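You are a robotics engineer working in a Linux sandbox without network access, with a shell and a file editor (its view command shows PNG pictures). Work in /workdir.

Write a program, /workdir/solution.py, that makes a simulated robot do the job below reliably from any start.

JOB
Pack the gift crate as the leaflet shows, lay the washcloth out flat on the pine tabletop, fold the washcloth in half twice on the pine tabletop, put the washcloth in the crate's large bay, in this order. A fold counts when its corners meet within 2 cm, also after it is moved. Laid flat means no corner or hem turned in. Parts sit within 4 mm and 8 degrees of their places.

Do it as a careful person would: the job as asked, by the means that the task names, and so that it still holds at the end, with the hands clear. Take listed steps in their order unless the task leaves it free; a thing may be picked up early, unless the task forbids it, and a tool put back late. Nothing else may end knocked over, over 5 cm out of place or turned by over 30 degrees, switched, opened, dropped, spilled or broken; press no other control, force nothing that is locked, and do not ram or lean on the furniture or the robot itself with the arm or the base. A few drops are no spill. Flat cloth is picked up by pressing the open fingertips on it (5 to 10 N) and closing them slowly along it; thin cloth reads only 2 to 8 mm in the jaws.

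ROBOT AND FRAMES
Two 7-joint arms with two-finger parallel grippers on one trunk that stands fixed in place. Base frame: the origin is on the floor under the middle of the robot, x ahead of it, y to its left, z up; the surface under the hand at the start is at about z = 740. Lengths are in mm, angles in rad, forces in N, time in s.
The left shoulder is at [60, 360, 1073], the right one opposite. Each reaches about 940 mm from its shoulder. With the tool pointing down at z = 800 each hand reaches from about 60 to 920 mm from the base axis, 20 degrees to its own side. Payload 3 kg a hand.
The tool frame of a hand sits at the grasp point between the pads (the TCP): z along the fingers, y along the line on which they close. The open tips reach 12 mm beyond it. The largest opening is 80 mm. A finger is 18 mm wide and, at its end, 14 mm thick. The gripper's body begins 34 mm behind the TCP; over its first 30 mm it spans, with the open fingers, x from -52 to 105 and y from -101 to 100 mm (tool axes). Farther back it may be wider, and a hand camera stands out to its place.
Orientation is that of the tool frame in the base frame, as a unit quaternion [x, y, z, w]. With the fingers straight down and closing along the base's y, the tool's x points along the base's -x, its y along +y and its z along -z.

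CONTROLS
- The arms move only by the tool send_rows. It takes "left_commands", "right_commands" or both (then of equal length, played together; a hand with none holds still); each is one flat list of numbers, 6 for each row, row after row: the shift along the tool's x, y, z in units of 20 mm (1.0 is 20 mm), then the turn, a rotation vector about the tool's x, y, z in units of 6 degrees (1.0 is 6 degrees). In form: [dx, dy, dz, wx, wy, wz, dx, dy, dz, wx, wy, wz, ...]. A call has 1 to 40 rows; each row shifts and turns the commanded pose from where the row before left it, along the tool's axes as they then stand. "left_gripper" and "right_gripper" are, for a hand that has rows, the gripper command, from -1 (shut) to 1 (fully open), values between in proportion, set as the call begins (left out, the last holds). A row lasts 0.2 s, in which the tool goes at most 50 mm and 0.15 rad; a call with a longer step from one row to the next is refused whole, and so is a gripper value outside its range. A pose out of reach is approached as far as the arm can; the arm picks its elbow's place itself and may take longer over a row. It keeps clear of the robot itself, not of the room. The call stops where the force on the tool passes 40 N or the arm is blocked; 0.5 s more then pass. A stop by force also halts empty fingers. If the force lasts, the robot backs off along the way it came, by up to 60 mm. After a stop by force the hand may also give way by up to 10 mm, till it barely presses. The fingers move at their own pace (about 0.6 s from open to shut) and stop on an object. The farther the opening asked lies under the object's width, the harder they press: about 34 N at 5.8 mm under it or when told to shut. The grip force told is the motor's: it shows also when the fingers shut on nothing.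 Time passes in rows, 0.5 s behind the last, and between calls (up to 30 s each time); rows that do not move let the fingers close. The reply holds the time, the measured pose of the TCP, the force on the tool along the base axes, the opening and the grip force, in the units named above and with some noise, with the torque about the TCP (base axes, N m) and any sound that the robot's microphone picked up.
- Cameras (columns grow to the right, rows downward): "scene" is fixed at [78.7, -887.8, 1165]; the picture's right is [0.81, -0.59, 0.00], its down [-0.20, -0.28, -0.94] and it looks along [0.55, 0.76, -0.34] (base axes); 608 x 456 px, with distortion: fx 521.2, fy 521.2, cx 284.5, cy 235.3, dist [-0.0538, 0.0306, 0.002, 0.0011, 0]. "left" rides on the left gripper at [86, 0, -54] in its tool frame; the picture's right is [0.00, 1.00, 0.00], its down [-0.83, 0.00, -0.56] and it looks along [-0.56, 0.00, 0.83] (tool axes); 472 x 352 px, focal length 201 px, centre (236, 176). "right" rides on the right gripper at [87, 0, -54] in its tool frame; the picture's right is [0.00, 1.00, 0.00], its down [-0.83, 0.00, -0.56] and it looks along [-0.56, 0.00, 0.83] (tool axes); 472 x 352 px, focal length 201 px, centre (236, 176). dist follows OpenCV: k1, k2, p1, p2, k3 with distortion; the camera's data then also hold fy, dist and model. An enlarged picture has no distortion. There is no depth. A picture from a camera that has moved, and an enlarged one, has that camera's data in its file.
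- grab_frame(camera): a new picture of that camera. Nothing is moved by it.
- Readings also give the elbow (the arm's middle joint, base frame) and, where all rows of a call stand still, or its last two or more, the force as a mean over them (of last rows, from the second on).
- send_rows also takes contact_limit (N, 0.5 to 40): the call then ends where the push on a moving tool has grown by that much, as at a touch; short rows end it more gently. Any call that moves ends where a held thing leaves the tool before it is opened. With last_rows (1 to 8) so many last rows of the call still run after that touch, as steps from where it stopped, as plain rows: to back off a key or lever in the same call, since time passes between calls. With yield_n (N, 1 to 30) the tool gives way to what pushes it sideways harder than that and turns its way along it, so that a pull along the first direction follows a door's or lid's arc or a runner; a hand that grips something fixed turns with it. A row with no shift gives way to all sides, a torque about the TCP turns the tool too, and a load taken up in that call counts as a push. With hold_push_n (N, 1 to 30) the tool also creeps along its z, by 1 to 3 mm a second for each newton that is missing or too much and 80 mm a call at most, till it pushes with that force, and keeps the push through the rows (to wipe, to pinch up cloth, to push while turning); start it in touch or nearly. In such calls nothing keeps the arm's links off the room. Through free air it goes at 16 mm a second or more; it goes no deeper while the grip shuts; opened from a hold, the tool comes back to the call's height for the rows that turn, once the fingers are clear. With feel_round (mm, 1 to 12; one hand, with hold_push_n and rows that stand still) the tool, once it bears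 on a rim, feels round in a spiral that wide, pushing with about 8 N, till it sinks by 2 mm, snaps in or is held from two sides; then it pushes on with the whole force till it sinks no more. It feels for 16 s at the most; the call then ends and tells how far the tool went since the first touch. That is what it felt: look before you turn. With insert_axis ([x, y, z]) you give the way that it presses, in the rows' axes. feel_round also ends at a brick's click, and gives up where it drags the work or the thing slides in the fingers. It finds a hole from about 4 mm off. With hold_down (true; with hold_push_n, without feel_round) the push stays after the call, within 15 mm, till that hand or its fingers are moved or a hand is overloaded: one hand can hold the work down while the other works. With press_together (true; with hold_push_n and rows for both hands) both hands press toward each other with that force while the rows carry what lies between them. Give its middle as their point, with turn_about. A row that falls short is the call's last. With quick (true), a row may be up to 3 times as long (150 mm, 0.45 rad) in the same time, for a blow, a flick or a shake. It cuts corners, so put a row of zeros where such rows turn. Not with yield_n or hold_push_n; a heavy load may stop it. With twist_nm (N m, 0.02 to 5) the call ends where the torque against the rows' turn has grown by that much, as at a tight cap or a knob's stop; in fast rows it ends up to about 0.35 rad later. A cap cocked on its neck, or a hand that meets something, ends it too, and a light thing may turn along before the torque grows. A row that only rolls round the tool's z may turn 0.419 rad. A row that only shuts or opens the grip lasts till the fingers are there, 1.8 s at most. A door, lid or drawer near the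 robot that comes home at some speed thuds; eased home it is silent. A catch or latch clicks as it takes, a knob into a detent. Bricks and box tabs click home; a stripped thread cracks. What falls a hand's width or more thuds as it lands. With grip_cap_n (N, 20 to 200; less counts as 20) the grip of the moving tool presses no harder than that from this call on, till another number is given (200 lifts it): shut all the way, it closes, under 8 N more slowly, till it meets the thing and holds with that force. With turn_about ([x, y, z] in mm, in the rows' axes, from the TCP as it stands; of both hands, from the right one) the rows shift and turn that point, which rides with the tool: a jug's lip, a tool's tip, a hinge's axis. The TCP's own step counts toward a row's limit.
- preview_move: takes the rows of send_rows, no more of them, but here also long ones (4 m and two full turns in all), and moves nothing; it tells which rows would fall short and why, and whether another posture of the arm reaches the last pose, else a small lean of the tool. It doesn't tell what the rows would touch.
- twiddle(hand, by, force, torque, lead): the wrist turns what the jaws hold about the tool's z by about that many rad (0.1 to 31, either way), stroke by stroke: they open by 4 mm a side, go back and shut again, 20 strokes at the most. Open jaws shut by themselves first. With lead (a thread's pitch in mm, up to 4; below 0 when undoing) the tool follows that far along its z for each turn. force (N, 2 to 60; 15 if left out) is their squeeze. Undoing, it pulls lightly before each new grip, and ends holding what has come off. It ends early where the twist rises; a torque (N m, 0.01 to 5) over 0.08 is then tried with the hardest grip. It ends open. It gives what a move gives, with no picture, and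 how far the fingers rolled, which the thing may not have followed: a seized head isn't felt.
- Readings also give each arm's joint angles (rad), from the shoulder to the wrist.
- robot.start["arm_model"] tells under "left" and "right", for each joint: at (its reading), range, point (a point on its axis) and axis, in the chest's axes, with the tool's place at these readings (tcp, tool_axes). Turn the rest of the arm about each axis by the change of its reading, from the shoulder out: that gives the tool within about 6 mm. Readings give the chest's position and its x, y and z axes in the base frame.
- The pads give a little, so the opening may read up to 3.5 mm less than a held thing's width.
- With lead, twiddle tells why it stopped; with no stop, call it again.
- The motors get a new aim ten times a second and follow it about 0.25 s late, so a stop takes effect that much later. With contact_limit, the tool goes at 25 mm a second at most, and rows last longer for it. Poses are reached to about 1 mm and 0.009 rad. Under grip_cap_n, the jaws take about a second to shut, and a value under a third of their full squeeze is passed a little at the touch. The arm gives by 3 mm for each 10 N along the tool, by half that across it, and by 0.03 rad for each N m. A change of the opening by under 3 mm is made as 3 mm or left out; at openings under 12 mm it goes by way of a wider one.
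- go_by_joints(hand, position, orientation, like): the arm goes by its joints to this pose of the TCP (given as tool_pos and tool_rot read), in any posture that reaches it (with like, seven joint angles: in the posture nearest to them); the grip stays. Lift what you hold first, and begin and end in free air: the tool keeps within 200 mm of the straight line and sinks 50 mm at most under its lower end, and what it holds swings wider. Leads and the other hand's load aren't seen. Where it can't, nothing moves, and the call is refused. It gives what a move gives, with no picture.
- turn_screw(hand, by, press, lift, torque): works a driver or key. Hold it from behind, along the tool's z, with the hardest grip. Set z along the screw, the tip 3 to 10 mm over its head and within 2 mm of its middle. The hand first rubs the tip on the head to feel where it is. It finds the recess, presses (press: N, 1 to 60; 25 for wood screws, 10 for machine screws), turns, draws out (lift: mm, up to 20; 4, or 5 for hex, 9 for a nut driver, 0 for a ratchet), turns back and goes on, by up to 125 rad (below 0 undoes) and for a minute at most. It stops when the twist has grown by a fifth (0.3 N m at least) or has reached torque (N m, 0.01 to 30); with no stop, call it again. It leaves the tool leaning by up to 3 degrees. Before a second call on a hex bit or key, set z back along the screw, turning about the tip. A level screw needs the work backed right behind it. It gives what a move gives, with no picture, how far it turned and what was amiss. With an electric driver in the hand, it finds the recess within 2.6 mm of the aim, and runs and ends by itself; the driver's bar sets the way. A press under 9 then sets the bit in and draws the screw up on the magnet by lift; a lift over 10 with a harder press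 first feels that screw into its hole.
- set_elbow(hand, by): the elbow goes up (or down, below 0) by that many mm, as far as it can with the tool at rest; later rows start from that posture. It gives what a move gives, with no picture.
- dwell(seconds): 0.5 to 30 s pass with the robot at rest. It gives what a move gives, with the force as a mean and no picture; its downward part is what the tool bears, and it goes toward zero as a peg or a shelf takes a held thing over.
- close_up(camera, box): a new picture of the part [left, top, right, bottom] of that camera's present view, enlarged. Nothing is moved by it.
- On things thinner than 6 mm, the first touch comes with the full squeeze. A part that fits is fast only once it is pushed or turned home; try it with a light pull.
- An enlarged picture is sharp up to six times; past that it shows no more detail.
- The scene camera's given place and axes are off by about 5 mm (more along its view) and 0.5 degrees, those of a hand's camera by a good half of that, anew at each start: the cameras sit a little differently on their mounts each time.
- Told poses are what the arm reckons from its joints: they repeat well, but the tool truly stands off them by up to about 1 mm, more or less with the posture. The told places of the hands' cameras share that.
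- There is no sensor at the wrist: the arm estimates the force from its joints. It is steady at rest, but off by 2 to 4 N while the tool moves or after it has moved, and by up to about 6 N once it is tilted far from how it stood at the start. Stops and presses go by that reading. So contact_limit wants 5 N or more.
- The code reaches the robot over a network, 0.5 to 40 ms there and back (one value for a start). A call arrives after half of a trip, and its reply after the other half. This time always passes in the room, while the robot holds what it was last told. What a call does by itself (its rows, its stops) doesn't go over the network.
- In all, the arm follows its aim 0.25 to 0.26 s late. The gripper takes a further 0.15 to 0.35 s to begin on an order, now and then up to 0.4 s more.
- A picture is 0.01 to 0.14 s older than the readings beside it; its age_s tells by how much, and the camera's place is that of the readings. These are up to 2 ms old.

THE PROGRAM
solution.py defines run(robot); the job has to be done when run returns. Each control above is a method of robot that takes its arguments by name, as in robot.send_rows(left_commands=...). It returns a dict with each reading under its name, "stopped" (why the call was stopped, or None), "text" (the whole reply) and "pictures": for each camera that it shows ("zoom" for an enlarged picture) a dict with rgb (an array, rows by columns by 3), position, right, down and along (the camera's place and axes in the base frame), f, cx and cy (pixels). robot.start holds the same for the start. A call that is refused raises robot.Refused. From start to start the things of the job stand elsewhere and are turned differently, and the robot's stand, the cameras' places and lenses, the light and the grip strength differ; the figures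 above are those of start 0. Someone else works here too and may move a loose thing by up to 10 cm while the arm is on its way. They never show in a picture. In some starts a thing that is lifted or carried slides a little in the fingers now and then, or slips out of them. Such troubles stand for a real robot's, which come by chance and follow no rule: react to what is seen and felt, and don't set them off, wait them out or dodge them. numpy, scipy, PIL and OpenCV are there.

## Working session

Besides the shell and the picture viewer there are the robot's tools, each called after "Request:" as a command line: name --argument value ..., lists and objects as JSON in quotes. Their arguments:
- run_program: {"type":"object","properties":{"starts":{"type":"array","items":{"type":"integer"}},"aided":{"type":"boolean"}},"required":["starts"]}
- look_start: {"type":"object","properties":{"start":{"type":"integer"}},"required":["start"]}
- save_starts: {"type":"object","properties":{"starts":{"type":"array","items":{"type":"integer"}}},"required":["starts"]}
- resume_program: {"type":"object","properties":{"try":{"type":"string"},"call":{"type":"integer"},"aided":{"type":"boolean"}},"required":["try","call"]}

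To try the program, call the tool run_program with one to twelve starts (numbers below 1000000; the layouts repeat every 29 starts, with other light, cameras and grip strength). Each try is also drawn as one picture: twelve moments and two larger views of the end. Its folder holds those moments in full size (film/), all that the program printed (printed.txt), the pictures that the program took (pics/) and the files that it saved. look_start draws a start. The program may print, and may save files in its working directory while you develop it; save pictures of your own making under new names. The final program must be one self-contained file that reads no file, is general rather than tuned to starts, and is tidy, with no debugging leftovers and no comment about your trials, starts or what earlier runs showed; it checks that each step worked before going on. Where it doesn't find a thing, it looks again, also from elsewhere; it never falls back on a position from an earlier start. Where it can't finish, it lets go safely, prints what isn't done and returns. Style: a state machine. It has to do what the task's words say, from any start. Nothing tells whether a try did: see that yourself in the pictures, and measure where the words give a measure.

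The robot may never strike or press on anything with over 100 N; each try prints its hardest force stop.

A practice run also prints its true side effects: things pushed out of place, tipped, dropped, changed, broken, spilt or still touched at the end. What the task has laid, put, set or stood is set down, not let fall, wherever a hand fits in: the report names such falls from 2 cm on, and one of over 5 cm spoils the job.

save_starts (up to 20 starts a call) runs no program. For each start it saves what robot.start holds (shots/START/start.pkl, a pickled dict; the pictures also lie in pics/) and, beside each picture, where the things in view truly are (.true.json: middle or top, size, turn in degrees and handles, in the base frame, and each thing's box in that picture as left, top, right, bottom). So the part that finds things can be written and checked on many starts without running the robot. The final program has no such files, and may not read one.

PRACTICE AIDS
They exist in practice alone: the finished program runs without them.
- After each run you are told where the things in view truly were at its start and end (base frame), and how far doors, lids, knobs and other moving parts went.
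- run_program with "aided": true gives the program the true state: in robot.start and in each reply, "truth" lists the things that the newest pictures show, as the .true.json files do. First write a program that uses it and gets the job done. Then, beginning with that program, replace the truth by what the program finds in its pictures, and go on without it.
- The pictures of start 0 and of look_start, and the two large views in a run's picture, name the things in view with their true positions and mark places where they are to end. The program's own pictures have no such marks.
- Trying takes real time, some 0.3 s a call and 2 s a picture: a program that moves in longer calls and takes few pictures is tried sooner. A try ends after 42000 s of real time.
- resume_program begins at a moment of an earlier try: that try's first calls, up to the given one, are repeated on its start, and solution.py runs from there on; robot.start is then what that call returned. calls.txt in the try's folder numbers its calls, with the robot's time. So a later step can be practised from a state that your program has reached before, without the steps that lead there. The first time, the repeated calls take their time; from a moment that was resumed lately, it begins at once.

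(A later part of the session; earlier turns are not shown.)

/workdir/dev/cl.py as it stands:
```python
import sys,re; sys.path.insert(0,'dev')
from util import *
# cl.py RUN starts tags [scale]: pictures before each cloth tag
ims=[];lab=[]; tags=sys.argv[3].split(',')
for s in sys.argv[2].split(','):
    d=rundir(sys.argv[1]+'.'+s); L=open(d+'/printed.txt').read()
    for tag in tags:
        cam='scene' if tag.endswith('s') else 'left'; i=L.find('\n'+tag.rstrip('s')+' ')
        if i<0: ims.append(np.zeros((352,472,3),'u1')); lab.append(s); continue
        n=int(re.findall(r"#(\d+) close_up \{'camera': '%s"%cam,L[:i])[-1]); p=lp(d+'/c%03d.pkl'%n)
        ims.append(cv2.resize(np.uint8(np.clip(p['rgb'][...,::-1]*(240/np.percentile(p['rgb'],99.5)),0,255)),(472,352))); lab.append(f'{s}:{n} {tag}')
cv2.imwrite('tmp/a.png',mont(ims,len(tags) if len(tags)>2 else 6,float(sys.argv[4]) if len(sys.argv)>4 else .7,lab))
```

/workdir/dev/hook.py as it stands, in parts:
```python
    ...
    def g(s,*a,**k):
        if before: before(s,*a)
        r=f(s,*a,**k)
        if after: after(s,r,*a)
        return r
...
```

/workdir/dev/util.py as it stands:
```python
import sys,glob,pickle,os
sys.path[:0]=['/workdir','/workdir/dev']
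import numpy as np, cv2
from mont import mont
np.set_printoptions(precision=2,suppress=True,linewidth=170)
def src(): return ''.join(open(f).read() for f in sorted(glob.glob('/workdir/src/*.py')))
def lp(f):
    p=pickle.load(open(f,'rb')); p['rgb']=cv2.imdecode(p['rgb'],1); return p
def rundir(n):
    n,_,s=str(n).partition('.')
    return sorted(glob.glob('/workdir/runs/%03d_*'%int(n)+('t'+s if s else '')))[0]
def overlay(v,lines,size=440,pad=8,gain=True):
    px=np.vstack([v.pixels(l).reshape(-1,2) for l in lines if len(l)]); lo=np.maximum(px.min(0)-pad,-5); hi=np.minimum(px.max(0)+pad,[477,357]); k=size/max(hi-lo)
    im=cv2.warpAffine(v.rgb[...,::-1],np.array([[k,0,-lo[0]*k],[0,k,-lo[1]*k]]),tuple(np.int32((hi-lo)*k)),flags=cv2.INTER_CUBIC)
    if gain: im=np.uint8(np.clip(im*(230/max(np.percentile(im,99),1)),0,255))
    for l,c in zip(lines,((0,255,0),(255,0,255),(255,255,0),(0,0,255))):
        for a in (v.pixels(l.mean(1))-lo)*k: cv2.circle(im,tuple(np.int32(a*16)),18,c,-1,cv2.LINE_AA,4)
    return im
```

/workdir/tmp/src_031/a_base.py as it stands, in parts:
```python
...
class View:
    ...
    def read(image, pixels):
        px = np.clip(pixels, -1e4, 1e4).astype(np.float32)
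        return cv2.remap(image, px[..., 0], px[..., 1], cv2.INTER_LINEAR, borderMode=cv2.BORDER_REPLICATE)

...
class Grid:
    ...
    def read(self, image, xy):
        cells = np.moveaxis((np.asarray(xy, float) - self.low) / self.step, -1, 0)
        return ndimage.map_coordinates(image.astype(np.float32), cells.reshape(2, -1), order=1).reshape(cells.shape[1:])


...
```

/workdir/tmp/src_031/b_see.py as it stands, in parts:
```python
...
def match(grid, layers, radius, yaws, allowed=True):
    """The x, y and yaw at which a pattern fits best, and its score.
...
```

```bash
cd /workdir; for s in 274 275 276 277 278 279 280 281 282 283 284 285; do echo "$s: $(grep -E '^(FLAT|FOLD|TWIST|BAY|[a-z_]+: )' runs/032_start$s/printed.txt | tr '\n' '|' | cut -c1-420)"; done; cat dev/lg.sh
```

```text
274: FLAT 1.0 10.0|FOLD1 [-3,8,5] [-1,2,6] top 16.0|FOLD1 [1,-2,6] [0,-8,5] top 23.0|FOLD2 [[2,-4,5],[8,-6,10],[8,-4,16]] max 10 top 39.0|TWIST [[3,2,5],[6,11,7],[1,15,15]] max 15 top 36.0|BAY [[3,1,5],[7,3,11],[-1,3,17]] max 8 top 37.0|
275: FLAT 1.0 8.0|FOLD1 [-4,5,6] [-1,2,6] top 30.0|FOLD1 [2,-1,6] [2,-6,5] top 17.0|FOLD2 [[2,-3,6],[-13,-6,11],[8,-1,15]] max 22 top 39.0|TWIST [[3,3,5],[5,-13,11],[-1,16,3]] max 30 top 37.0|BAY [[3,0,6],[10,-16,10],[0,11,9]] max 29 top 45.0|
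276: FLAT 1.0 13.0|FOLD1 [-3,4,5] [-2,1,6] top 30.0|FOLD1 [3,0,6] [0,-5,5] top 22.0|FOLD2 [[2,-2,5],[11,-8,9],[12,-5,15]] max 14 top 39.0|TWIST [[2,4,5],[8,14,6],[3,16,13]] max 16 top 38.0|BAY [[0,0,6],[6,4,11],[-2,5,17]] max 8 top 40.0|
277: spread: a move with the washcloth fell short: stopped in row 10 (right hand): the held thing left the tool; the commanded pose is now the measured one|FLAT 0.82 31.0|spread: it did not work to lay the washcloth flat|FLAT 1.0 9.0|FOLD1 [-4,1,6] [-3,-2,6] top 30.0|FOLD1 [2,2,6] [2,-1,6] top 15.0|FOLD2 [[1,1,6],[11,-1,11],[9,0,17]] max 11 top 36.0|TWIST [[-1,2,5],[1,14,10],[-2,13,16]] max 14 top 34.0|BAY [[-1,1,6],[3,2,
278: FLAT 1.0 9.0|FOLD1 [-5,7,5] [-1,0,6] top 23.0|FOLD1 [2,0,6] [1,-7,5] top 24.0|FOLD2 [[1,-2,5],[10,-7,9],[11,-4,15]] max 12 top 40.0|TWIST [[2,2,6],[7,13,7],[2,15,14]] max 15 top 39.0|BAY [[-1,2,5],[6,5,11],[-2,6,17]] max 8 top 38.0|
279: FLAT 0.99 8.0|FOLD1 [-7,2,7] [-7,-1,5] top 40.0|FOLD1 [8,0,5] [6,-3,7] top 20.0|FOLD2 [[7,-1,5],[15,-5,10],[14,5,22]] max 16 top 37.0|fold_twice: it did not work to fold it twice|FLAT 0.68 35.0|spread: it did not work to lay the washcloth flat|
280: FLAT 1.0 9.0|FOLD1 [-9,2,7] [-6,0,5] top 30.0|FOLD1 [6,1,5] [7,-2,7] top 20.0|FOLD2 [[6,-2,5],[14,-8,9],[12,4,16]] max 16 top 37.0|fold_twice: it did not work to fold it twice|spread: a move with the washcloth fell short: stopped in row 3 (right hand): the force on the tool passed its limit at 93 N (the readings are from after the stop); the commanded pose is now the measured one|
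281: FLAT 1.0 10.0|FOLD1 [-2,6,5] [-2,1,6] top 26.0|FOLD1 [3,-1,6] [-1,-5,6] top 21.0|FOLD2 [[2,-3,5],[10,-1,10],[12,2,16]] max 12 top 37.0|TWIST [[2,2,5],[0,12,7],[-5,17,11]] max 18 top 35.0|BAY [[3,1,5],[4,5,11],[-4,7,17]] max 9 top 38.0|
282: spread: the right hand has no proper hold of the washcloth|FLAT 1.0 11.0|FOLD1 [-4,6,7] [-3,1,6] top 26.0|FOLD1 [3,-1,6] [2,-6,8] top 22.0|FOLD2 [[2,-2,5],[10,-8,10],[12,-1,18]] max 13 top 39.0|TWIST [[2,4,5],[8,13,8],[1,17,15]] max 17 top 37.0|BAY [[1,1,5],[9,2,11],[-1,4,17]] max 10 top 36.0|
283: FLAT 0.98 8.0|FOLD1 [-6,6,5] [-4,1,6] top 29.0|FOLD1 [4,-1,6] [2,-6,5] top 23.0|FOLD2 [[3,-2,5],[12,-1,10],[11,2,16]] max 12 top 38.0|TWIST [[3,4,5],[2,15,7],[-4,16,14]] max 16 top 36.0|BAY [[2,1,5],[4,7,11],[-6,7,17]] max 10 top 39.0|
284: FLAT 0.99 11.0|FOLD1 [-4,6,4] [-3,2,6] top 25.0|FOLD1 [4,-1,6] [0,-7,6] top 23.0|FOLD2 [[3,-2,5],[4,-13,11],[1,-6,19]] max 14 top 39.0|TWIST [[3,4,4],[13,6,10],[5,8,24]] max 14 top 36.0|BAY [[-1,3,5],[12,-4,10],[2,-5,17]] max 15 top 42.0|
285: FLAT 1.0 11.0|FOLD1 [-2,6,4] [-1,1,6] top 24.0|FOLD1 [2,-1,6] [-2,-7,5] top 23.0|FOLD2 [[1,-3,5],[9,-3,9],[10,-2,15]] max 10 top 38.0|TWIST [[3,2,5],[4,11,8],[-1,15,12]] max 15 top 37.0|BAY [[1,0,5],[5,1,11],[-1,3,17]] max 6 top 37.0|
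#!/bin/bash
# lg.sh RUN START from to [w] : calls from..to
awk -v a=$3 -v b=$4 '/^  #[0-9]+ /{n=substr($1,2)+0} n>=a && n<=b' runs/$1_start$2/printed.txt | grep -vE 'close_up|grab_frame' | sed 's/STOP stopped in row \([0-9]*\) ([a-z ]*): the force on the tool changed.*/TOUCH/; s/contact_limit=//; s/  */ /g; s/crate divider/div/; s/pine gift //' | cut -c1-${5:-130}
```

```bash
cd /workdir && grep -n 'STOP' runs/032_start280/printed.txt | cut -c1-300; grep -E '^(SHAPE|HOLD|FLAT|[a-z_]+: )' -n runs/032_start280/printed.txt | cut -c1-150 | head -70
```

```text
274:  #177 t371.2 R[4] [393.8,-2.5,792.2] y20.8 l[0.0,-0.7] F[0.4,-2.4,3.9] g64.4  STOP stopped in row 3 (right hand): the force on the tool passed its limit at 93 N (the readings are from after the stop); the commanded pose is now the measured one TXT stops so far: 1,the hardest at 93 N | stopped i
43:SHAPE 0.36 [130. 248. 221. 287.] [20. 49. 11. 53.]
56:SHAPE 0.41 [139. 212. 203. 340.] [35.  6. 17. 14.]
64:HOLD [4.2]
74:HOLD [2.9]
79:HOLD [4.2, 2.6]
89:SHAPE 0.96 [297. 282. 288. 297.] [9. 2. 6. 5.]
98:SHAPE 0.99 [298. 292. 296. 293.] [6. 3. 2. 2.]
100:FLAT 1.0 9.0
106:HOLD [4.0, 4.2]
118:SHAPE 0.51 [153. 295. 148. 298.] [8. 3. 4. 4.]
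130:SHAPE 0.51 [150. 294. 150. 295.] [1. 5. 3. 0.]
150:HOLD [5.1]
162:SHAPE 0.26 [160. 152. 151. 149.] [16.  4.  6.  2.]
165:fold_twice: it did not work to fold it twice
172:SHAPE 0.28 [164. 156. 155. 152.] [16.  4.  6.  1.]
180:HOLD [9.0]
191:SHAPE 0.27 [166. 152. 136. 171.] [17.  5.  4. 10.]
199:HOLD [10.4]
211:SHAPE 0.25 [166. 138. 154. 148.] [14.  9.  7.  7.]
219:HOLD [10.1]
232:SHAPE 0.31 [203. 111. 234. 160.] [21. 22. 10. 17.]
240:HOLD [7.7]
251:SHAPE 0.44 [230. 187. 399. 131.] [45.  3. 37. 21.]
263:SHAPE 0.41 [102. 248. 188. 354.] [29. 23.  4. 37.]
270:HOLD [7.5]
275:spread: a move with the washcloth fell short: stopped in row 3 (right hand): the force on the tool passed its limit at 93 N (the readings are from
```

```bash
cd /workdir && python3 dev/cl.py 032 279,280,275,284,274 FOLD2,FOLD2s,BAY 0.8; grep -h -B3 '^FOLD2' runs/032_*/printed.txt | grep SHAPE; dev/lg.sh 032 280 168 178 260
```

```text
SHAPE 0.25 [151. 149. 150. 148.] [8. 3. 2. 1.]
SHAPE 0.25 [150. 149. 148. 149.] [12.  7.  3.  0.]
SHAPE 0.26 [156. 149. 148. 150.] [11.  4.  2.  1.]
SHAPE 0.25 [153. 141. 148. 150.] [7. 3. 4. 2.]
SHAPE 0.25 [155. 148. 148. 150.] [11.  5.  2.  1.]
SHAPE 0.26 [160. 150. 150. 150.] [16.  4.  5.  1.]
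SHAPE 0.26 [160. 152. 151. 149.] [16.  4.  6.  2.]
SHAPE 0.25 [155. 145. 147. 149.] [10.  4.  2.  1.]
SHAPE 0.26 [156. 151. 147. 149.] [12.  5.  2.  0.]
SHAPE 0.25 [155. 147. 147. 149.] [11.  3.  2.  1.]
SHAPE 0.25 [147. 153. 146. 148.] [2. 5. 4. 2.]
SHAPE 0.25 [153. 146. 149. 149.] [9. 3. 2. 1.]
 #168 t352.3 L[20] [557.3,169.2,1055.6] y-0.1 l[-14.3,-0.1] F[1.1,2.9,1.2] g79.6 
 cloth [[475,6,743],[369,-14,743],[555,112,743],[605,183,743]] 0.4 774.0 
SHAPE 0.41 [102. 248. 188. 354.] [29. 23. 4. 37.]
 #171 t359.2 L[28] [586.1,100.0,839.5] y-206.3 l[-0.3,0.2] F[-0.6,-0.3,0.0] g65.7 
 #172 t360.5 L[4] [587.2,99.5,759.6] y-206.1 l[0.3,-0.3] F[0.5,2.8,-0.7] g65.5 
 cloth [[476,5,743],[369,-14,743],[555,111,743],[608,184,743]] 0.4 774.0 
 #173 t361.9 L[4] [587.4,99.5,757.9] y-206.1 l[0.3,-0.4] F[-1.7,3.9,4.5] g65.5 hold_push_n=5
 #174 t364.6 L[1] [587.1,99.4,758.7] y-205.9 l[0.1,-0.2] F[-2.9,2.4,5.3] g7.5 grip_cap_n=200 hold_push_n=5
 cloth [[500,9,743],[368,-14,743],[554,117,743],[607,162,743]] 0.38 773.0 
HOLD [7.5]
 #175 t366.3 L[4] [578.0,113.2,786.3] y-205.8 l[0.5,-28.0] F[0.2,1.3,0.4] g7.2 
 cloth [[499,9,743],[368,-14,743],[551,117,751],[600,158,743]] 0.37 797.0 
 #176 t370.1 R[14] [393.6,-2.4,838.4] y20.9 l[0.1,-0.5] F[1.1,0.1,0.4] g64.2 
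 #177 t371.2 R[4] [393.8,-2.5,792.2] y20.8 l[0.0,-0.7] F[0.4,-2.4,3.9] g64.4 STOP stopped in row 3 (right hand): the force on the tool passed its limit at 93 N (the readings are from after the stop); the commanded pose is now the measured one TXT stops so far:
spread: a move with the washcloth fell short: stopped in row 3 (right hand): the force on the tool passed its limit at 93 N (the readings are from after the stop); the commanded pose is now the measured one
 #178 t372.7 L[2] [578.2,113.2,785.9] y-205.7 l[0.6,-27.7] F[0.4,3.2,-0.5] g60.1 R[2] [393.7,-2.2,792.4] y20.9 l[-0.1,-0.2] F[0.7,-0.9,1.5] g60.2 TXT stops so far: 1,the hardest at 93 N
 cloth [[497,8,743],[368,-14,743],[564,123,743],[610,167,743]] 0.39 784.0 
```

View /workdir/tmp/a.png

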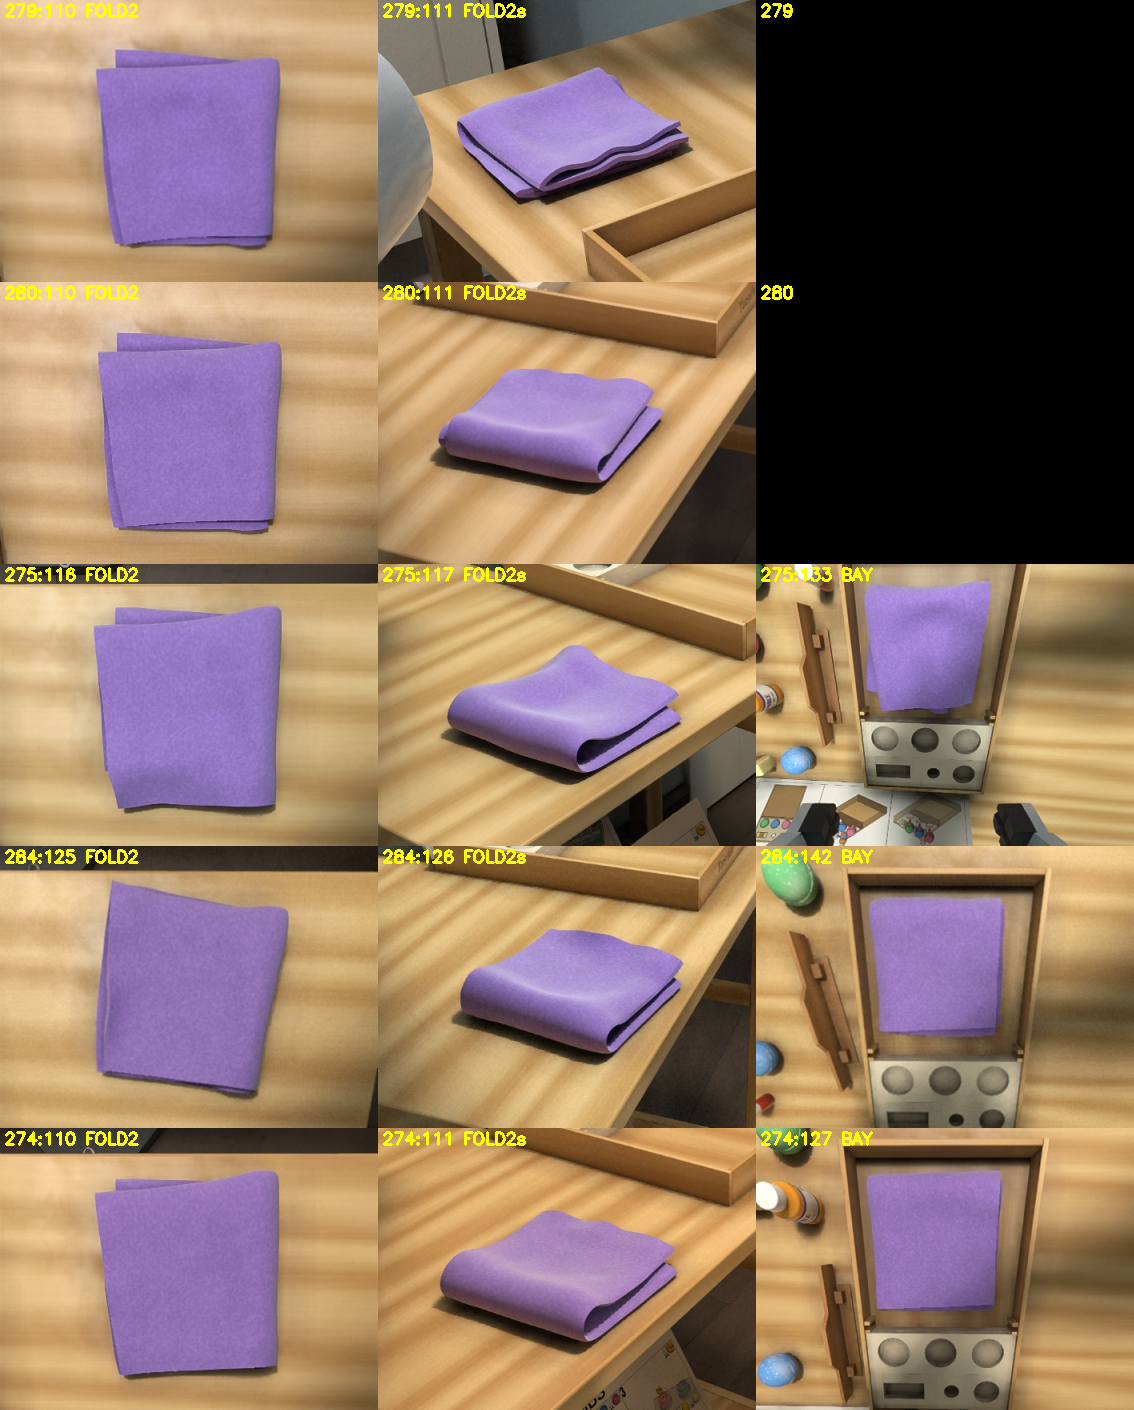

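```bash
cd /workdir; dev/lg.sh 032 275 96 116 150; echo; dev/lg.sh 032 284 108 124 150 | tail -22
```

```text
SHAPE 0.50 [149. 294. 146. 295.] [1. 6. 3. 0.]
FOLD1 [2,-1,6] [2,-6,5] top 17.0
 #99 t187.9 L[15] [652.0,365.8,839.3] y-97.9 l[-0.3,-0.4] F[1.3,-0.8,2.2] g59.9 
 #100 t189.2 L[4] [653.4,366.7,766.1] y-97.2 l[0.2,-0.0] F[0.8,1.0,1.5] g59.9 
 #101 t190.5 L[4] [652.9,366.4,761.8] y-97.2 l[0.2,-0.0] F[0.5,0.8,2.3] g59.9 hold_push_n=7
 #102 t192.2 L[6] [591.7,418.1,760.4] y-90.1 l[0.1,0.1] F[4.4,-2.8,5.9] g59.9 hold_push_n=7
 cloth [[668,211,749],[657,494,741],[654,497,731],[666,211,743]] 0.5 756.0 
 #103 t196.3 L[17] [726.3,207.2,925.6] y0.1 l[-14.0,-0.0] F[0.0,-0.8,-0.2] g79.9 
 cloth [[668,210,749],[656,496,738],[653,499,728],[666,211,743]] 0.51 756.0 
 corner [668.7 209.5]
 #105 t198.9 L[9] [727.2,499.3,931.0] y0.0 l[-14.3,0.2] F[0.6,-1.0,0.5] g79.9 
 corner [656.3 496.3]
 #107 t202.7 L[16] [596.3,494.1,743.6] y-0.3 l[-0.4,-90.3] F[2.6,3.3,-0.3] g79.9 
 #108 t203.7 L[2] [596.7,484.6,743.6] y-0.3 l[-0.4,-90.2] F[1.6,3.4,-1.2] g79.9 9
 #109 t205.2 L[1] [596.5,484.1,744.0] y0.5 l[0.4,-89.8] F[2.2,3.2,-0.3] g5.2 grip_cap_n=200
 cloth [[668,210,749],[654,498,747],[651,503,738],[666,211,743]] 0.5 756.0 
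HOLD [5.2]
 #110 t213.7 L[40] [616.0,229.2,785.5] y0.4 l[-0.3,29.9] F[-0.2,3.0,1.0] g5.2 
 cloth [[667,207,749],[643,206,758],[666,229,809],[665,209,743]] 0.25 809.0 
 #111 t214.4 L[1] [616.0,222.0,775.3] y0.0 l[0.3,30.2] F[1.2,1.6,2.7] g5.2 
 cloth [[666,202,749],[643,201,756],[668,216,796],[664,205,743]] 0.24 797.0 
 #112 t220.0 L[1] [615.4,221.5,775.2] y0.0 l[0.2,30.2] F[0.8,1.0,1.3] g30.2 
 cloth [[665,200,749],[644,199,753],[671,201,766],[663,203,743]] 0.26 784.0 
 #113 t221.9 L[7] [616.4,195.6,905.1] y0.0 l[0.1,0.3] F[1.2,-1.0,0.0] g30.2 
 cloth [[665,200,749],[650,197,754],[671,202,758],[663,203,743]] 0.26 779.0 
 #114 t223.8 L[7] [706.9,268.2,1059.9] y-0.1 l[-14.0,-0.3] F[0.3,1.0,-0.1] g79.9 
SHAPE 0.25 [150. 149. 148. 149.] [12. 7. 3. 0.]

 cloth [[609,274,749],[603,549,725],[602,540,708],[605,274,743]] 0.49 754.0 
 #112 t211.6 L[17] [673.7,263.3,926.9] y0.2 l[-14.4,0.2] F[-0.3,2.2,-0.4] g80.0 
 cloth [[609,274,749],[603,550,723],[602,543,708],[605,274,743]] 0.49 756.0 
 corner [609.9 274.8]
 #114 t214.1 L[9] [675.3,557.5,929.3] y-0.2 l[-13.9,0.0] F[-1.4,0.5,-1.0] g80.0 
 corner [604.3 553.3]
 #116 t218.0 L[16] [544.1,552.1,743.9] y-0.0 l[0.1,-90.2] F[1.7,1.8,-1.1] g80.0 
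 cloth [[609,274,749],[603,549,723],[602,541,707],[605,274,743]] 0.49 756.0 
 #117 t218.9 L[2] [544.3,542.6,743.9] y0.2 l[0.3,-90.2] F[1.3,2.4,-0.4] g80.0 9
 cloth [[609,274,749],[603,549,723],[601,536,705],[605,274,743]] 0.49 757.0 
 #118 t220.2 L[1] [544.5,542.3,743.8] y0.2 l[0.3,-89.9] F[1.1,1.5,-0.1] g6.3 grip_cap_n=200
 cloth [[609,274,749],[598,562,746],[591,537,721],[605,274,743]] 0.5 757.0 
HOLD [6.3]
 #119 t228.8 L[40] [556.5,293.7,785.1] y0.0 l[0.0,29.9] F[-0.2,3.0,0.4] g5.9 
 cloth [[607,263,749],[603,264,787],[605,312,794],[604,265,743]] 0.25 801.0 
 #120 t229.5 L[1] [556.6,287.4,775.7] y-0.0 l[0.0,30.1] F[0.4,3.0,2.6] g5.9 
 cloth [[607,262,749],[603,258,776],[605,306,785],[604,265,743]] 0.25 793.0 
 #121 t230.6 L[1] [556.0,287.3,775.2] y0.0 l[0.0,30.1] F[0.9,2.2,1.4] g29.8 
 cloth [[607,262,749],[604,253,766],[602,290,792],[605,264,743]] 0.25 794.0 
 #122 t232.5 L[7] [556.5,262.4,904.7] y0.1 l[0.1,-0.2] F[-0.2,1.1,-1.0] g29.8 
 cloth [[607,262,748],[608,251,754],[605,258,762],[604,264,743]] 0.27 779.0 
 #123 t234.5 L[7] [654.8,325.4,1060.0] y-0.0 l[-14.0,0.1] F[-0.5,-0.1,-1.3] g80.0 
```

```bash
cd /workdir && grep -n "class Gripper" -A48 src/d_plan.py; grep -n "def bodies" -A12 src/e_scene.py; grep -n "def clearance" -A10 src/*.py; grep -n "def route" -A22 src/*.py; grep -n "def solids" -A14 src/c_things.py | tail -50
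```

```text
29:    def bodies(self, but=None):
30-        return self.fixtures() + [solid for part in self.loose(but) for solid in part.posture.solids(part.spot)]
31-
32-    def screens(self, hand, but=None):
33-        """What may hide an edge from a hand's camera."""
34-        return ([Gripper(self.arms.pose(hand), self.arms.gap(hand))] + self.crate.contents(but)
35-                + [solid for part in self.loose(but) for solid in part.posture.solids(part.spot)])
36-
37-    def travel(self, hand, goal, load=(), **options):
38-        """Take a hand, and the points of its load, to a pose over everything that is in the way."""
39-        skin = np.vstack([Gripper.skin(round(self.arms.gap(hand))), np.reshape(load, (-1, 3))])
40-        bodies = self.bodies(but=options.pop("but", None))
41-        for _ in range(4):      # the arm may fall a little short on the way and still reach the goal
src/c_things.py:76:def clearance(points, bodies):
src/c_things.py-77-    return np.min([body.distance(points) for body in bodies], 0)
src/c_things.py-78-
src/c_things.py-79-
src/c_things.py-80-def in_sight(view, outline, spot, bodies):
src/c_things.py-81-    """The strokes of an outline that none of the bodies hides."""
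src/c_things.py-82-    if not bodies:
src/c_things.py-83-        return outline
src/c_things.py-84-    points = placed(outline.mean(1), spot)
src/c_things.py-85-    back = view.pos - points
src/c_things.py-86-    far = np.linalg.norm(back, axis=1, keepdims=True)
src/d_plan.py:93:def route(start, goal, skin, bodies, room=14.0):
src/d_plan.py-94-    """Waypoints that go up, across at the lowest height that leaves room, and down."""
src/d_plan.py-95-    ends = [start.pos[2] - TABLE_Z, goal.pos[2] - TABLE_Z]
src/d_plan.py-96-    count = int(np.linalg.norm(goal.pos - start.pos) / 12 + abs(goal.yaw - start.yaw) / 7) + 2
src/d_plan.py-97-    for height in np.arange(min(ends), max(max(ends), 300.0) + 20.0, 20.0):
src/d_plan.py-98-        a, b = start.raised_to(max(height, ends[0])), goal.raised_to(max(height, ends[1]))
src/d_plan.py-99-        if all(clearance(a.toward(b, share).place(skin), bodies).min() > room for share in np.linspace(0, 1, count)):
src/d_plan.py-100-            break
src/d_plan.py-101-    return [a] * bool(height > ends[0]) + [b] * bool(height > ends[1]) + [goal]
304-
305-        if abs(eye[1]) > 0.1 * eye[2]:
306-            return face(2.5 * np.sign(eye[1]), self.PROFILE)
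--
335:    def solids(self, spot):
336-        return [Solid(spot, (0, 0), self.half, self.height)]
337-
338-    def outline(self, eye):
339-        return np.roll(self.upright.outline(np.roll(eye - self.foot, -1)), 1, -1) + self.foot
340-
341-
342-class ToppledBall(Toppled):
343-    yaws = (0.0,)
344-
345-    def __init__(self, ball, tilt):
346-        super().__init__(ball, tilt)
347-        self.grip_along = 0.0
348-        self.grips += [(turn, 49.0, 8.0) for turn in range(0, 360, 30) if turn % 90]
349-
350:    def solids(self, spot):
351-        return self.upright.solids(spot)
352-
353-    def outline(self, eye):
354-        up, ahead = heading(self.tilt)
355-        return silhouette(self.upright.body((ahead, 0.0, up)) + UP * Ball.DOME, eye, 0.0)
356-
357-
358-def silhouette(corners, eye, rounding):
359-    """The outline of a convex body with rounded edges, from the corners of its core."""
360-    seen = (corners - eye) @ axes_round(eye - corners.mean(0)).T
361-    flat = seen[:, :2] / -seen[:, 2:]
362-    line = strokes(corners[cv2.convexHull(flat.astype(np.float32), returnPoints=False)[:, 0]], closed=True)
363-    outward = np.cross(line[:, 1] - line[:, 0], eye - line[:, 0])
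364-    return line + rounding * (outward / np.linalg.norm(outward, axis=1, keepdims=True))[:, None]
--
397:    def solids(self):
398-        walls = [((x, 0), (3, 104)) for x in (-161, 161)] + [((0, y), (164, 3)) for y in (-101, 101)]
399-        return ([Solid(self.spot, middle, half, self.RIM) for middle, half in walls]
400-                + [Solid(self.spot, (99, 0), (60, 98), self.INSERT)]
401-                + [Solid(self.spot, (32, y), (7.5, 3.5), 38.0) for y in (-94.5, 94.5)])
402-
403-    def contents(self, but=None):
404-        return [solid for part in self.parts if part.packed and part is not but
405-                for solid in part.solids(self.spot_of(part.seat))]
406-
407-    def find(self, view, grid):
408-        """Where the insert shows best on the grid, or None."""
409-        points = grid.level(self.INSERT)
410-        shown = (view.shows(points, 2.0) & ~view.behind_fingers(points))[..., None]
411-        tone = view.sample(points, tones(view))
```

```bash
cd /workdir && cat > dev/p1.py <<'E'
# corner positions relative to the left TCP at face grip, end of flip, release
import glob,re,sys,numpy as np,ast
I=lambda a:','.join('%d'%v for v in a)
for d in sorted(sum((glob.glob('runs/%s_*'%r) for r in sys.argv[1:]),[])):
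    L=open(d+'/printed.txt').read().split('\n'); 
    try: e=next(i for i,l in enumerate(L) if l.startswith('FOLD2')); b=max(i for i in range(e) if L[i].startswith('FOLD1'))
    except StopIteration: continue
    c=next(np.array(ast.literal_eval(L[i].split()[1])) for i in range(b,0,-1) if L[i].startswith('        cloth'))
    q=np.argsort(c[:,1]); O=sorted(q[:2],key=lambda i:c[i,2])+sorted(q[2:],key=lambda i:-c[i,2]); o=[]; on=0
    for l in L[b:e]:
        m=re.match(r'  #(\d+) t\S+ L\[(\d+)\] \[(\S+)\].*? g(\S+)',l)
        if m: p=np.array(ast.literal_eval(m[3])); g=float(m[4]); on=on or g<12
        if l.startswith('        cloth') and on and p[2]<800:
            k=np.array(ast.literal_eval(l.split()[1]))[O]; o.append('g%.0f T%s B%s'%(g,I(k[2]-p),I(k[3]-p)))
    print(d[5:].replace('start',''),' | '.join(o[:1]+o[-2:]),'|',L[e][6:-8])
E
python3 dev/p1.py 032 030; grep -n "class Gripper" -A42 src/*.py | cut -d- -f3- ; sed -n 20,30p src/e_scene.py
```

```text
030_250 g5 T-60,10,0 B-53,9,-10 | g5 T-57,-17,1 B-48,7,17 | g30 T-58,-20,-15 B-53,-13,-8 | [[-7,1,6],[-11,-1,11],[-8,5,17]] max 11 
030_251 g5 T-59,10,-2 B-52,9,-11 | g5 T-56,-18,2 B-48,6,17 | g30 T-56,-25,-9 B-55,-11,-5 | [[-8,4,6],[-11,-3,11],[-11,11,17]] max 16 
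030_252 g5 T-59,9,-3 B-57,10,-9 | g5 T-57,-19,1 B-54,2,16 | g30 T-57,-25,-10 B-57,-18,-4 | [[-2,3,6],[-7,-10,11],[-7,-3,17]] max 14 
030_253 g5 T-59,7,-1 B-56,5,-7 | g5 T-58,-12,1 B-56,0,0 | g30 T-59,-18,-10 B-58,-4,-8 | [[-2,5,7],[-7,-6,13],[-6,9,19]] max 15 
030_254 g5 T-58,11,-3 B-53,11,-11 | g5 T-55,-19,0 B-52,2,14 | g30 T-55,-25,-11 B-57,-12,-7 | [[-4,2,5],[-7,-12,9],[-11,2,17]] max 15 
030_256 g6 T-59,8,-3 B-56,7,-8 | g5 T-59,-14,3 B-57,-6,6 | g30 T-59,-21,-16 B-59,-15,-8 | [[-3,4,5],[-6,-6,11],[-6,0,17]] max 10 
030_257 g5 T-60,9,-2 B-57,9,-10 | g5 T-57,-18,-1 B-56,-7,5 | g30 T-58,-24,-11 B-60,-11,-10 | [[-5,1,6],[-10,-7,11],[-13,8,19]] max 15 
030_258 g5 T-58,11,-2 B-55,10,-10 | g5 T-55,-21,1 B-52,4,17 | g30 T-55,-28,-12 B-59,-13,-9 | [[-2,4,6],[-4,-12,9],[-8,2,18]] max 16 
030_259 g5 T-59,9,-3 B-50,10,-11 | g5 T-56,-14,0 B-49,3,15 | g30 T-57,-21,-10 B-50,-16,-1 | [[-7,-1,5],[-12,-7,11],[-6,-1,17]] max 14 
030_260 g5 T-58,9,-3 B-53,9,-11 | g5 T-55,-17,0 B-49,6,16 | g30 T-56,-22,-10 B-53,-15,-3 | [[-2,3,6],[-6,-9,11],[-4,-2,17]] max 13 
030_261 g5 T-59,9,0 B-50,10,-10 | g5 T-57,-13,1 B-47,1,15 | g30 T-59,-19,-8 B-51,-16,-2 | [[-8,-1,6],[-13,-4,12],[-6,-2,17]] max 14 
032_274 g5 T58,9,3 B55,16,-7 | g5 T54,-17,-6 B49,0,22 | g30 T56,-19,-15 B56,-17,-9 | [[2,-4,5],[8,-6,10],[8,-4,16]] max 10 
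032_275 g5 T57,13,3 B54,18,-6 | g5 T27,-21,-19 B52,-6,20 | g30 T28,-22,-22 B55,-20,-9 | [[2,-3,6],[-13,-6,11],[8,-1,15]] max 22 
032_276 g6 T58,16,1 B56,20,-5 | g6 T54,-21,-6 B52,-4,22 | g30 T53,-24,-20 B57,-20,-7 | [[2,-2,5],[11,-8,9],[12,-5,15]] max 14 
032_277 g6 T57,13,0 B57,13,-7 | g5 T58,-15,0 B56,-6,12 | g30 T58,-16,-8 B56,-14,-2 | [[1,1,6],[11,-1,11],[9,0,17]] max 11 
032_278 g5 T56,13,1 B52,18,-12 | g5 T54,-17,-4 B48,0,24 | g30 T53,-20,-18 B55,-18,-7 | [[1,-2,5],[10,-7,9],[11,-4,15]] max 12 
032_279 g5 T55,12,4 B51,12,-9 | g5 T55,-16,-4 B49,1,15 | g30 T54,-21,-16 B55,-9,-5 | [[7,-1,5],[15,-5,10],[14,5,22]] max 16 
032_280 g5 T57,11,7 B50,12,0 | g5 T55,-19,-3 B46,-9,6 | g30 T55,-23,-16 B54,-11,-10 | [[6,-2,5],[14,-8,9],[12,4,16]] max 16 
032_281 g6 T57,11,2 B58,16,-3 | g6 T53,-16,-3 B57,-13,9 | g30 T55,-19,-16 B56,-18,-10 | [[2,-3,5],[10,-1,10],[12,2,16]] max 12 
032_282 g5 T57,14,4 B55,18,-7 | g5 T55,-18,-6 B50,6,25 | g30 T56,-20,-16 B58,-14,-7 | [[2,-2,5],[10,-8,10],[12,-1,18]] max 13 
032_283 g5 T58,10,3 B55,15,-9 | g5 T54,-17,-9 B50,0,19 | g30 T56,-19,-17 B55,-16,-10 | [[3,-2,5],[12,-1,10],[11,2,16]] max 12 
032_284 g6 T53,19,2 B46,-5,-22 | g6 T46,-29,0 B48,18,9 | g30 T48,-34,-9 B46,2,16 | [[3,-2,5],[4,-13,11],[1,-6,19]] max 14 
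032_285 g5 T56,10,5 B56,15,0 | g5 T53,-16,-2 B52,-7,16 | g30 T54,-20,-16 B55,-20,-10 | [[1,-3,5],[9,-3,9],[10,-2,15]] max 10 
src/c_things.py:45:class Gripper:
    """A hand as boxes in its tool frame: three for each finger, then body, camera, camera arm and wrist."""

    def __init__(self, pose, gap):
        finger = np.array([[(-9, 0, -7), (9, 14.5, TIP)], [(-10, 4, -20), (10, 21, -7)],
                           [(-11, 4, -34), (11, 27, -20)]])
        finger += [0, gap / 2, 0]
        rest = [[(-45, -102, -126), (36, 102, -34)], [(67, -17, -73), (105, 17, -35)],
                [(30, -8, -100), (70, 8, -55)], [(-60, -60, -260), (60, 60, -126)]]
        self.pose, self.boxes = pose, np.sort(np.vstack([finger, finger * [1, -1, 1], rest]), 1)

    def distance(self, points):
        own = (points - self.pose.pos) @ self.pose.rot
        return np.min([box_distance(own - box.mean(0), (box[1] - box[0]) / 2) for box in self.boxes], 0)

    @classmethod
    @functools.cache
    def skin(cls, gap, stroke=0.0):
        """Points all over the hand, and on the way of its tips as they close by `stroke`, in the tool frame."""
        points = [rectangle((0, 0), (x, (gap - closed) / 2), TIP) for x in (0, 9)
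                  for closed in np.arange(stroke, 0, -4.0)]
        for low, high in cls(None, gap).boxes:
            spacing = min(high - low) / 3.5
            inside = np.array(list(itertools.product(*(np.linspace(a, b, int((b - a) / spacing) + 2)
                                                       for a, b in zip(low, high)))))
            points.append(inside[np.any((inside == low)[:, :2], 1) | np.any(inside == high, 1)])
            if 8 < spacing < 30:    # a leading edge must not straddle a thin wall
                points.append(strokes(rectangle((low + high)[:2] / 2, (high - low)[:2] / 2, high[2]), 7.0, True)[:, 0])
        return np.vstack(points)


def clearance(points, bodies):
    return np.min([body.distance(points) for body in bodies], 0)


def in_sight(view, outline, spot, bodies):
    """The strokes of an outline that none of the bodies hides."""
    if not bodies:
        return outline
    points = placed(outline.mean(1), spot)
    back = view.pos - points
    far = np.linalg.norm(back, axis=1, keepdims=True)
    shares = (4.0 + np.linspace(0, 1, 40) * np.minimum(far - 44.0, 160.0)) / far

    def loose(self, but=None):
        return [part for part in self.parts
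                if not part.packed and part.spot is not None and but not in (part, part.posture)]

    def fixtures(self):
        found = [body for body in (self.table, self.leaflet, *self.rest) if body]
        return found if self.crate.spot is None else found + self.crate.solids() + self.crate.contents()

    def bodies(self, but=None):
        return self.fixtures() + [solid for part in self.loose(but) for solid in part.posture.solids(part.spot)]
```

```bash
cd /workdir && grep -h BOUNDS runs/032_start284/printed.txt; dev/lg.sh 032 284 96 112 130; for s in 274 275 276 277 278 279 280 281 282 283 284 285; do echo "$s $(grep BOUNDS runs/032_start$s/printed.txt | awk '{print $4}') $(awk '/^FOLD1/{n++} n==2&&/^  corner/{printf "%s %s ", $2,$3} /^FOLD2/{exit}' runs/032_start$s/printed.txt)"; done; grep -n "def sight_left_edge" -A22 src/e_scene.py
```

```text
BOUNDS [ 443.9 -341.1  525.6  837.9  108.9]
 #96 t185.4 L[9] [652.6,325.7,1055.8] y0.3 l[-14.0,-0.0] F[-0.9,-0.6,-0.6] g80.0 
SHAPE 0.50 [149. 295. 148. 297.] [2. 5. 2. 1.]
FOLD1 [4,-1,6] [0,-7,6] top 23.0
 #100 t189.7 L[15] [606.1,433.2,840.5] y-96.6 l[-0.1,0.1] F[-0.2,1.0,-1.2] g60.0 
 #101 t191.0 L[4] [605.7,434.4,765.7] y-96.5 l[-0.2,0.0] F[0.6,0.8,-0.5] g60.0 
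 cloth [[644,213,749],[677,499,750],[676,505,744],[640,214,743]] 0.51 761.0 
 #102 t192.3 L[4] [606.4,434.7,759.3] y-96.3 l[0.0,0.2] F[-1.1,1.2,3.7] g59.9 hold_push_n=7
 cloth [[644,213,749],[677,499,750],[676,506,744],[640,214,743]] 0.51 758.0 
 #103 t194.1 L[6] [540.1,475.8,759.5] y-90.4 l[0.4,0.1] F[3.1,0.3,6.7] g59.9 hold_push_n=7
 cloth [[620,267,749],[604,546,739],[603,549,728],[617,267,743]] 0.5 762.0 
 #104 t198.0 L[17] [674.7,264.8,925.8] y0.1 l[-14.4,-0.0] F[0.2,1.1,-1.7] g80.0 
 cloth [[620,267,749],[601,548,730],[600,545,714],[617,267,743]] 0.5 759.0 
 corner [621.8 268.2]
 #106 t200.6 L[9] [673.2,557.3,930.0] y-0.1 l[-14.0,0.0] F[1.1,-0.5,-2.1] g80.0 
 corner [603. 551.2]
 #108 t204.3 L[13] [544.4,466.1,840.3] y-86.2 l[0.1,-0.1] F[0.6,2.4,0.1] g59.9 
 #109 t205.6 L[4] [543.3,466.8,765.5] y-86.0 l[-0.1,-0.2] F[-0.1,2.7,0.1] g59.9 
 #110 t206.9 L[4] [543.4,466.8,760.1] y-86.0 l[0.0,-0.2] F[-0.7,1.4,2.2] g59.9 hold_push_n=7
 cloth [[620,267,749],[601,549,731],[600,546,715],[617,267,743]] 0.5 752.0 
 #111 t207.7 L[1] [539.9,475.9,759.8] y-89.9 l[0.2,-0.2] F[1.3,-0.3,4.6] g59.9 hold_push_n=7
 cloth [[609,274,749],[603,549,725],[602,540,708],[605,274,743]] 0.49 754.0 
 #112 t211.6 L[17] [673.7,263.3,926.9] y0.2 l[-14.4,0.2] F[-0.3,2.2,-0.4] g80.0 
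 cloth [[609,274,749],[603,550,723],[602,543,708],[605,274,743]] 0.49 756.0 
274 -441.8 [617.9 162.2] [605.9 450.6] 
275 -390.7 [668.7 209.5] [656.3 496.3] 
276 -291.2 [672.4 309.9] [655.6 599. [667.4 314.9] [654.3 599.8] 
277 -441.5 [569.7 159.9] [555.6 450. 
278 -342.2 [616.5 265.4] [602.4 550.1] 
279 -439.9 [550.6 157.4] [546.8 450.7] 
280 -490.4 [550.7 104.7] [544.3 398.9] 
281 -490.2 [620.5 114.9] [605.6 402.3] 
282 -390.8 [665.9 211.9] [654. 497.8] 
283 -441.1 [570.4 163.4] [555.8 449.9] 
284 -341.1 [621.8 268.2] [603. 551.2] [609.9 274.8] [604.3 553.3] 
285 -439.9 [618.4 162.2] [603.7 451.2] 
124:    def sight_left_edge(self):
125-        """Measure the table's left edge closely, since the fingers will work right beside it."""
126-        self.park("left")
127-        line = strokes([at((self.table.near + ahead, self.table.left), -2.0) for ahead in (20, 380)], 10.0)
128-        view = self.arms.look("left", line[:, 0], 20.0)
129-        shift, _ = fit_outline([(view, tones(view), line)], lambda trial, _, own: own + (0, trial[0], 0),
130-                               [0.0], (10, 4, 2), 10.0)
131-        self.table.left += shift[0]
132-
133-    def sight_crate(self, hand, reach=4.0, load=()):
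134-        """Measure the crate anew from where the hand is; returns whether it stands within `reach` of where it stood."""
135-        view = self.arms.look(hand, self.crate.insert_hull())
136-        spot, share = self.crate.measure(view, lambda part: self.screens(hand, but=part) + list(load), reach)
137-        if share > 0.45:
138-            self.crate.spot = spot
139-        return share > 0.45
140-
141-    def floors(self, grid, part):
142-        """The heights at which a loose part may stand, each with where on the grid."""
143-        points = grid.level(0.0)
144-        own = own_frame(points, self.crate.spot)[..., :2]
145-        beside = self.table.holds(grid.xy) & (box_distance(own, Crate.HALF) > 5) & (self.leaflet.distance(points) > 0)
146-        if isinstance(part, Divider):
```

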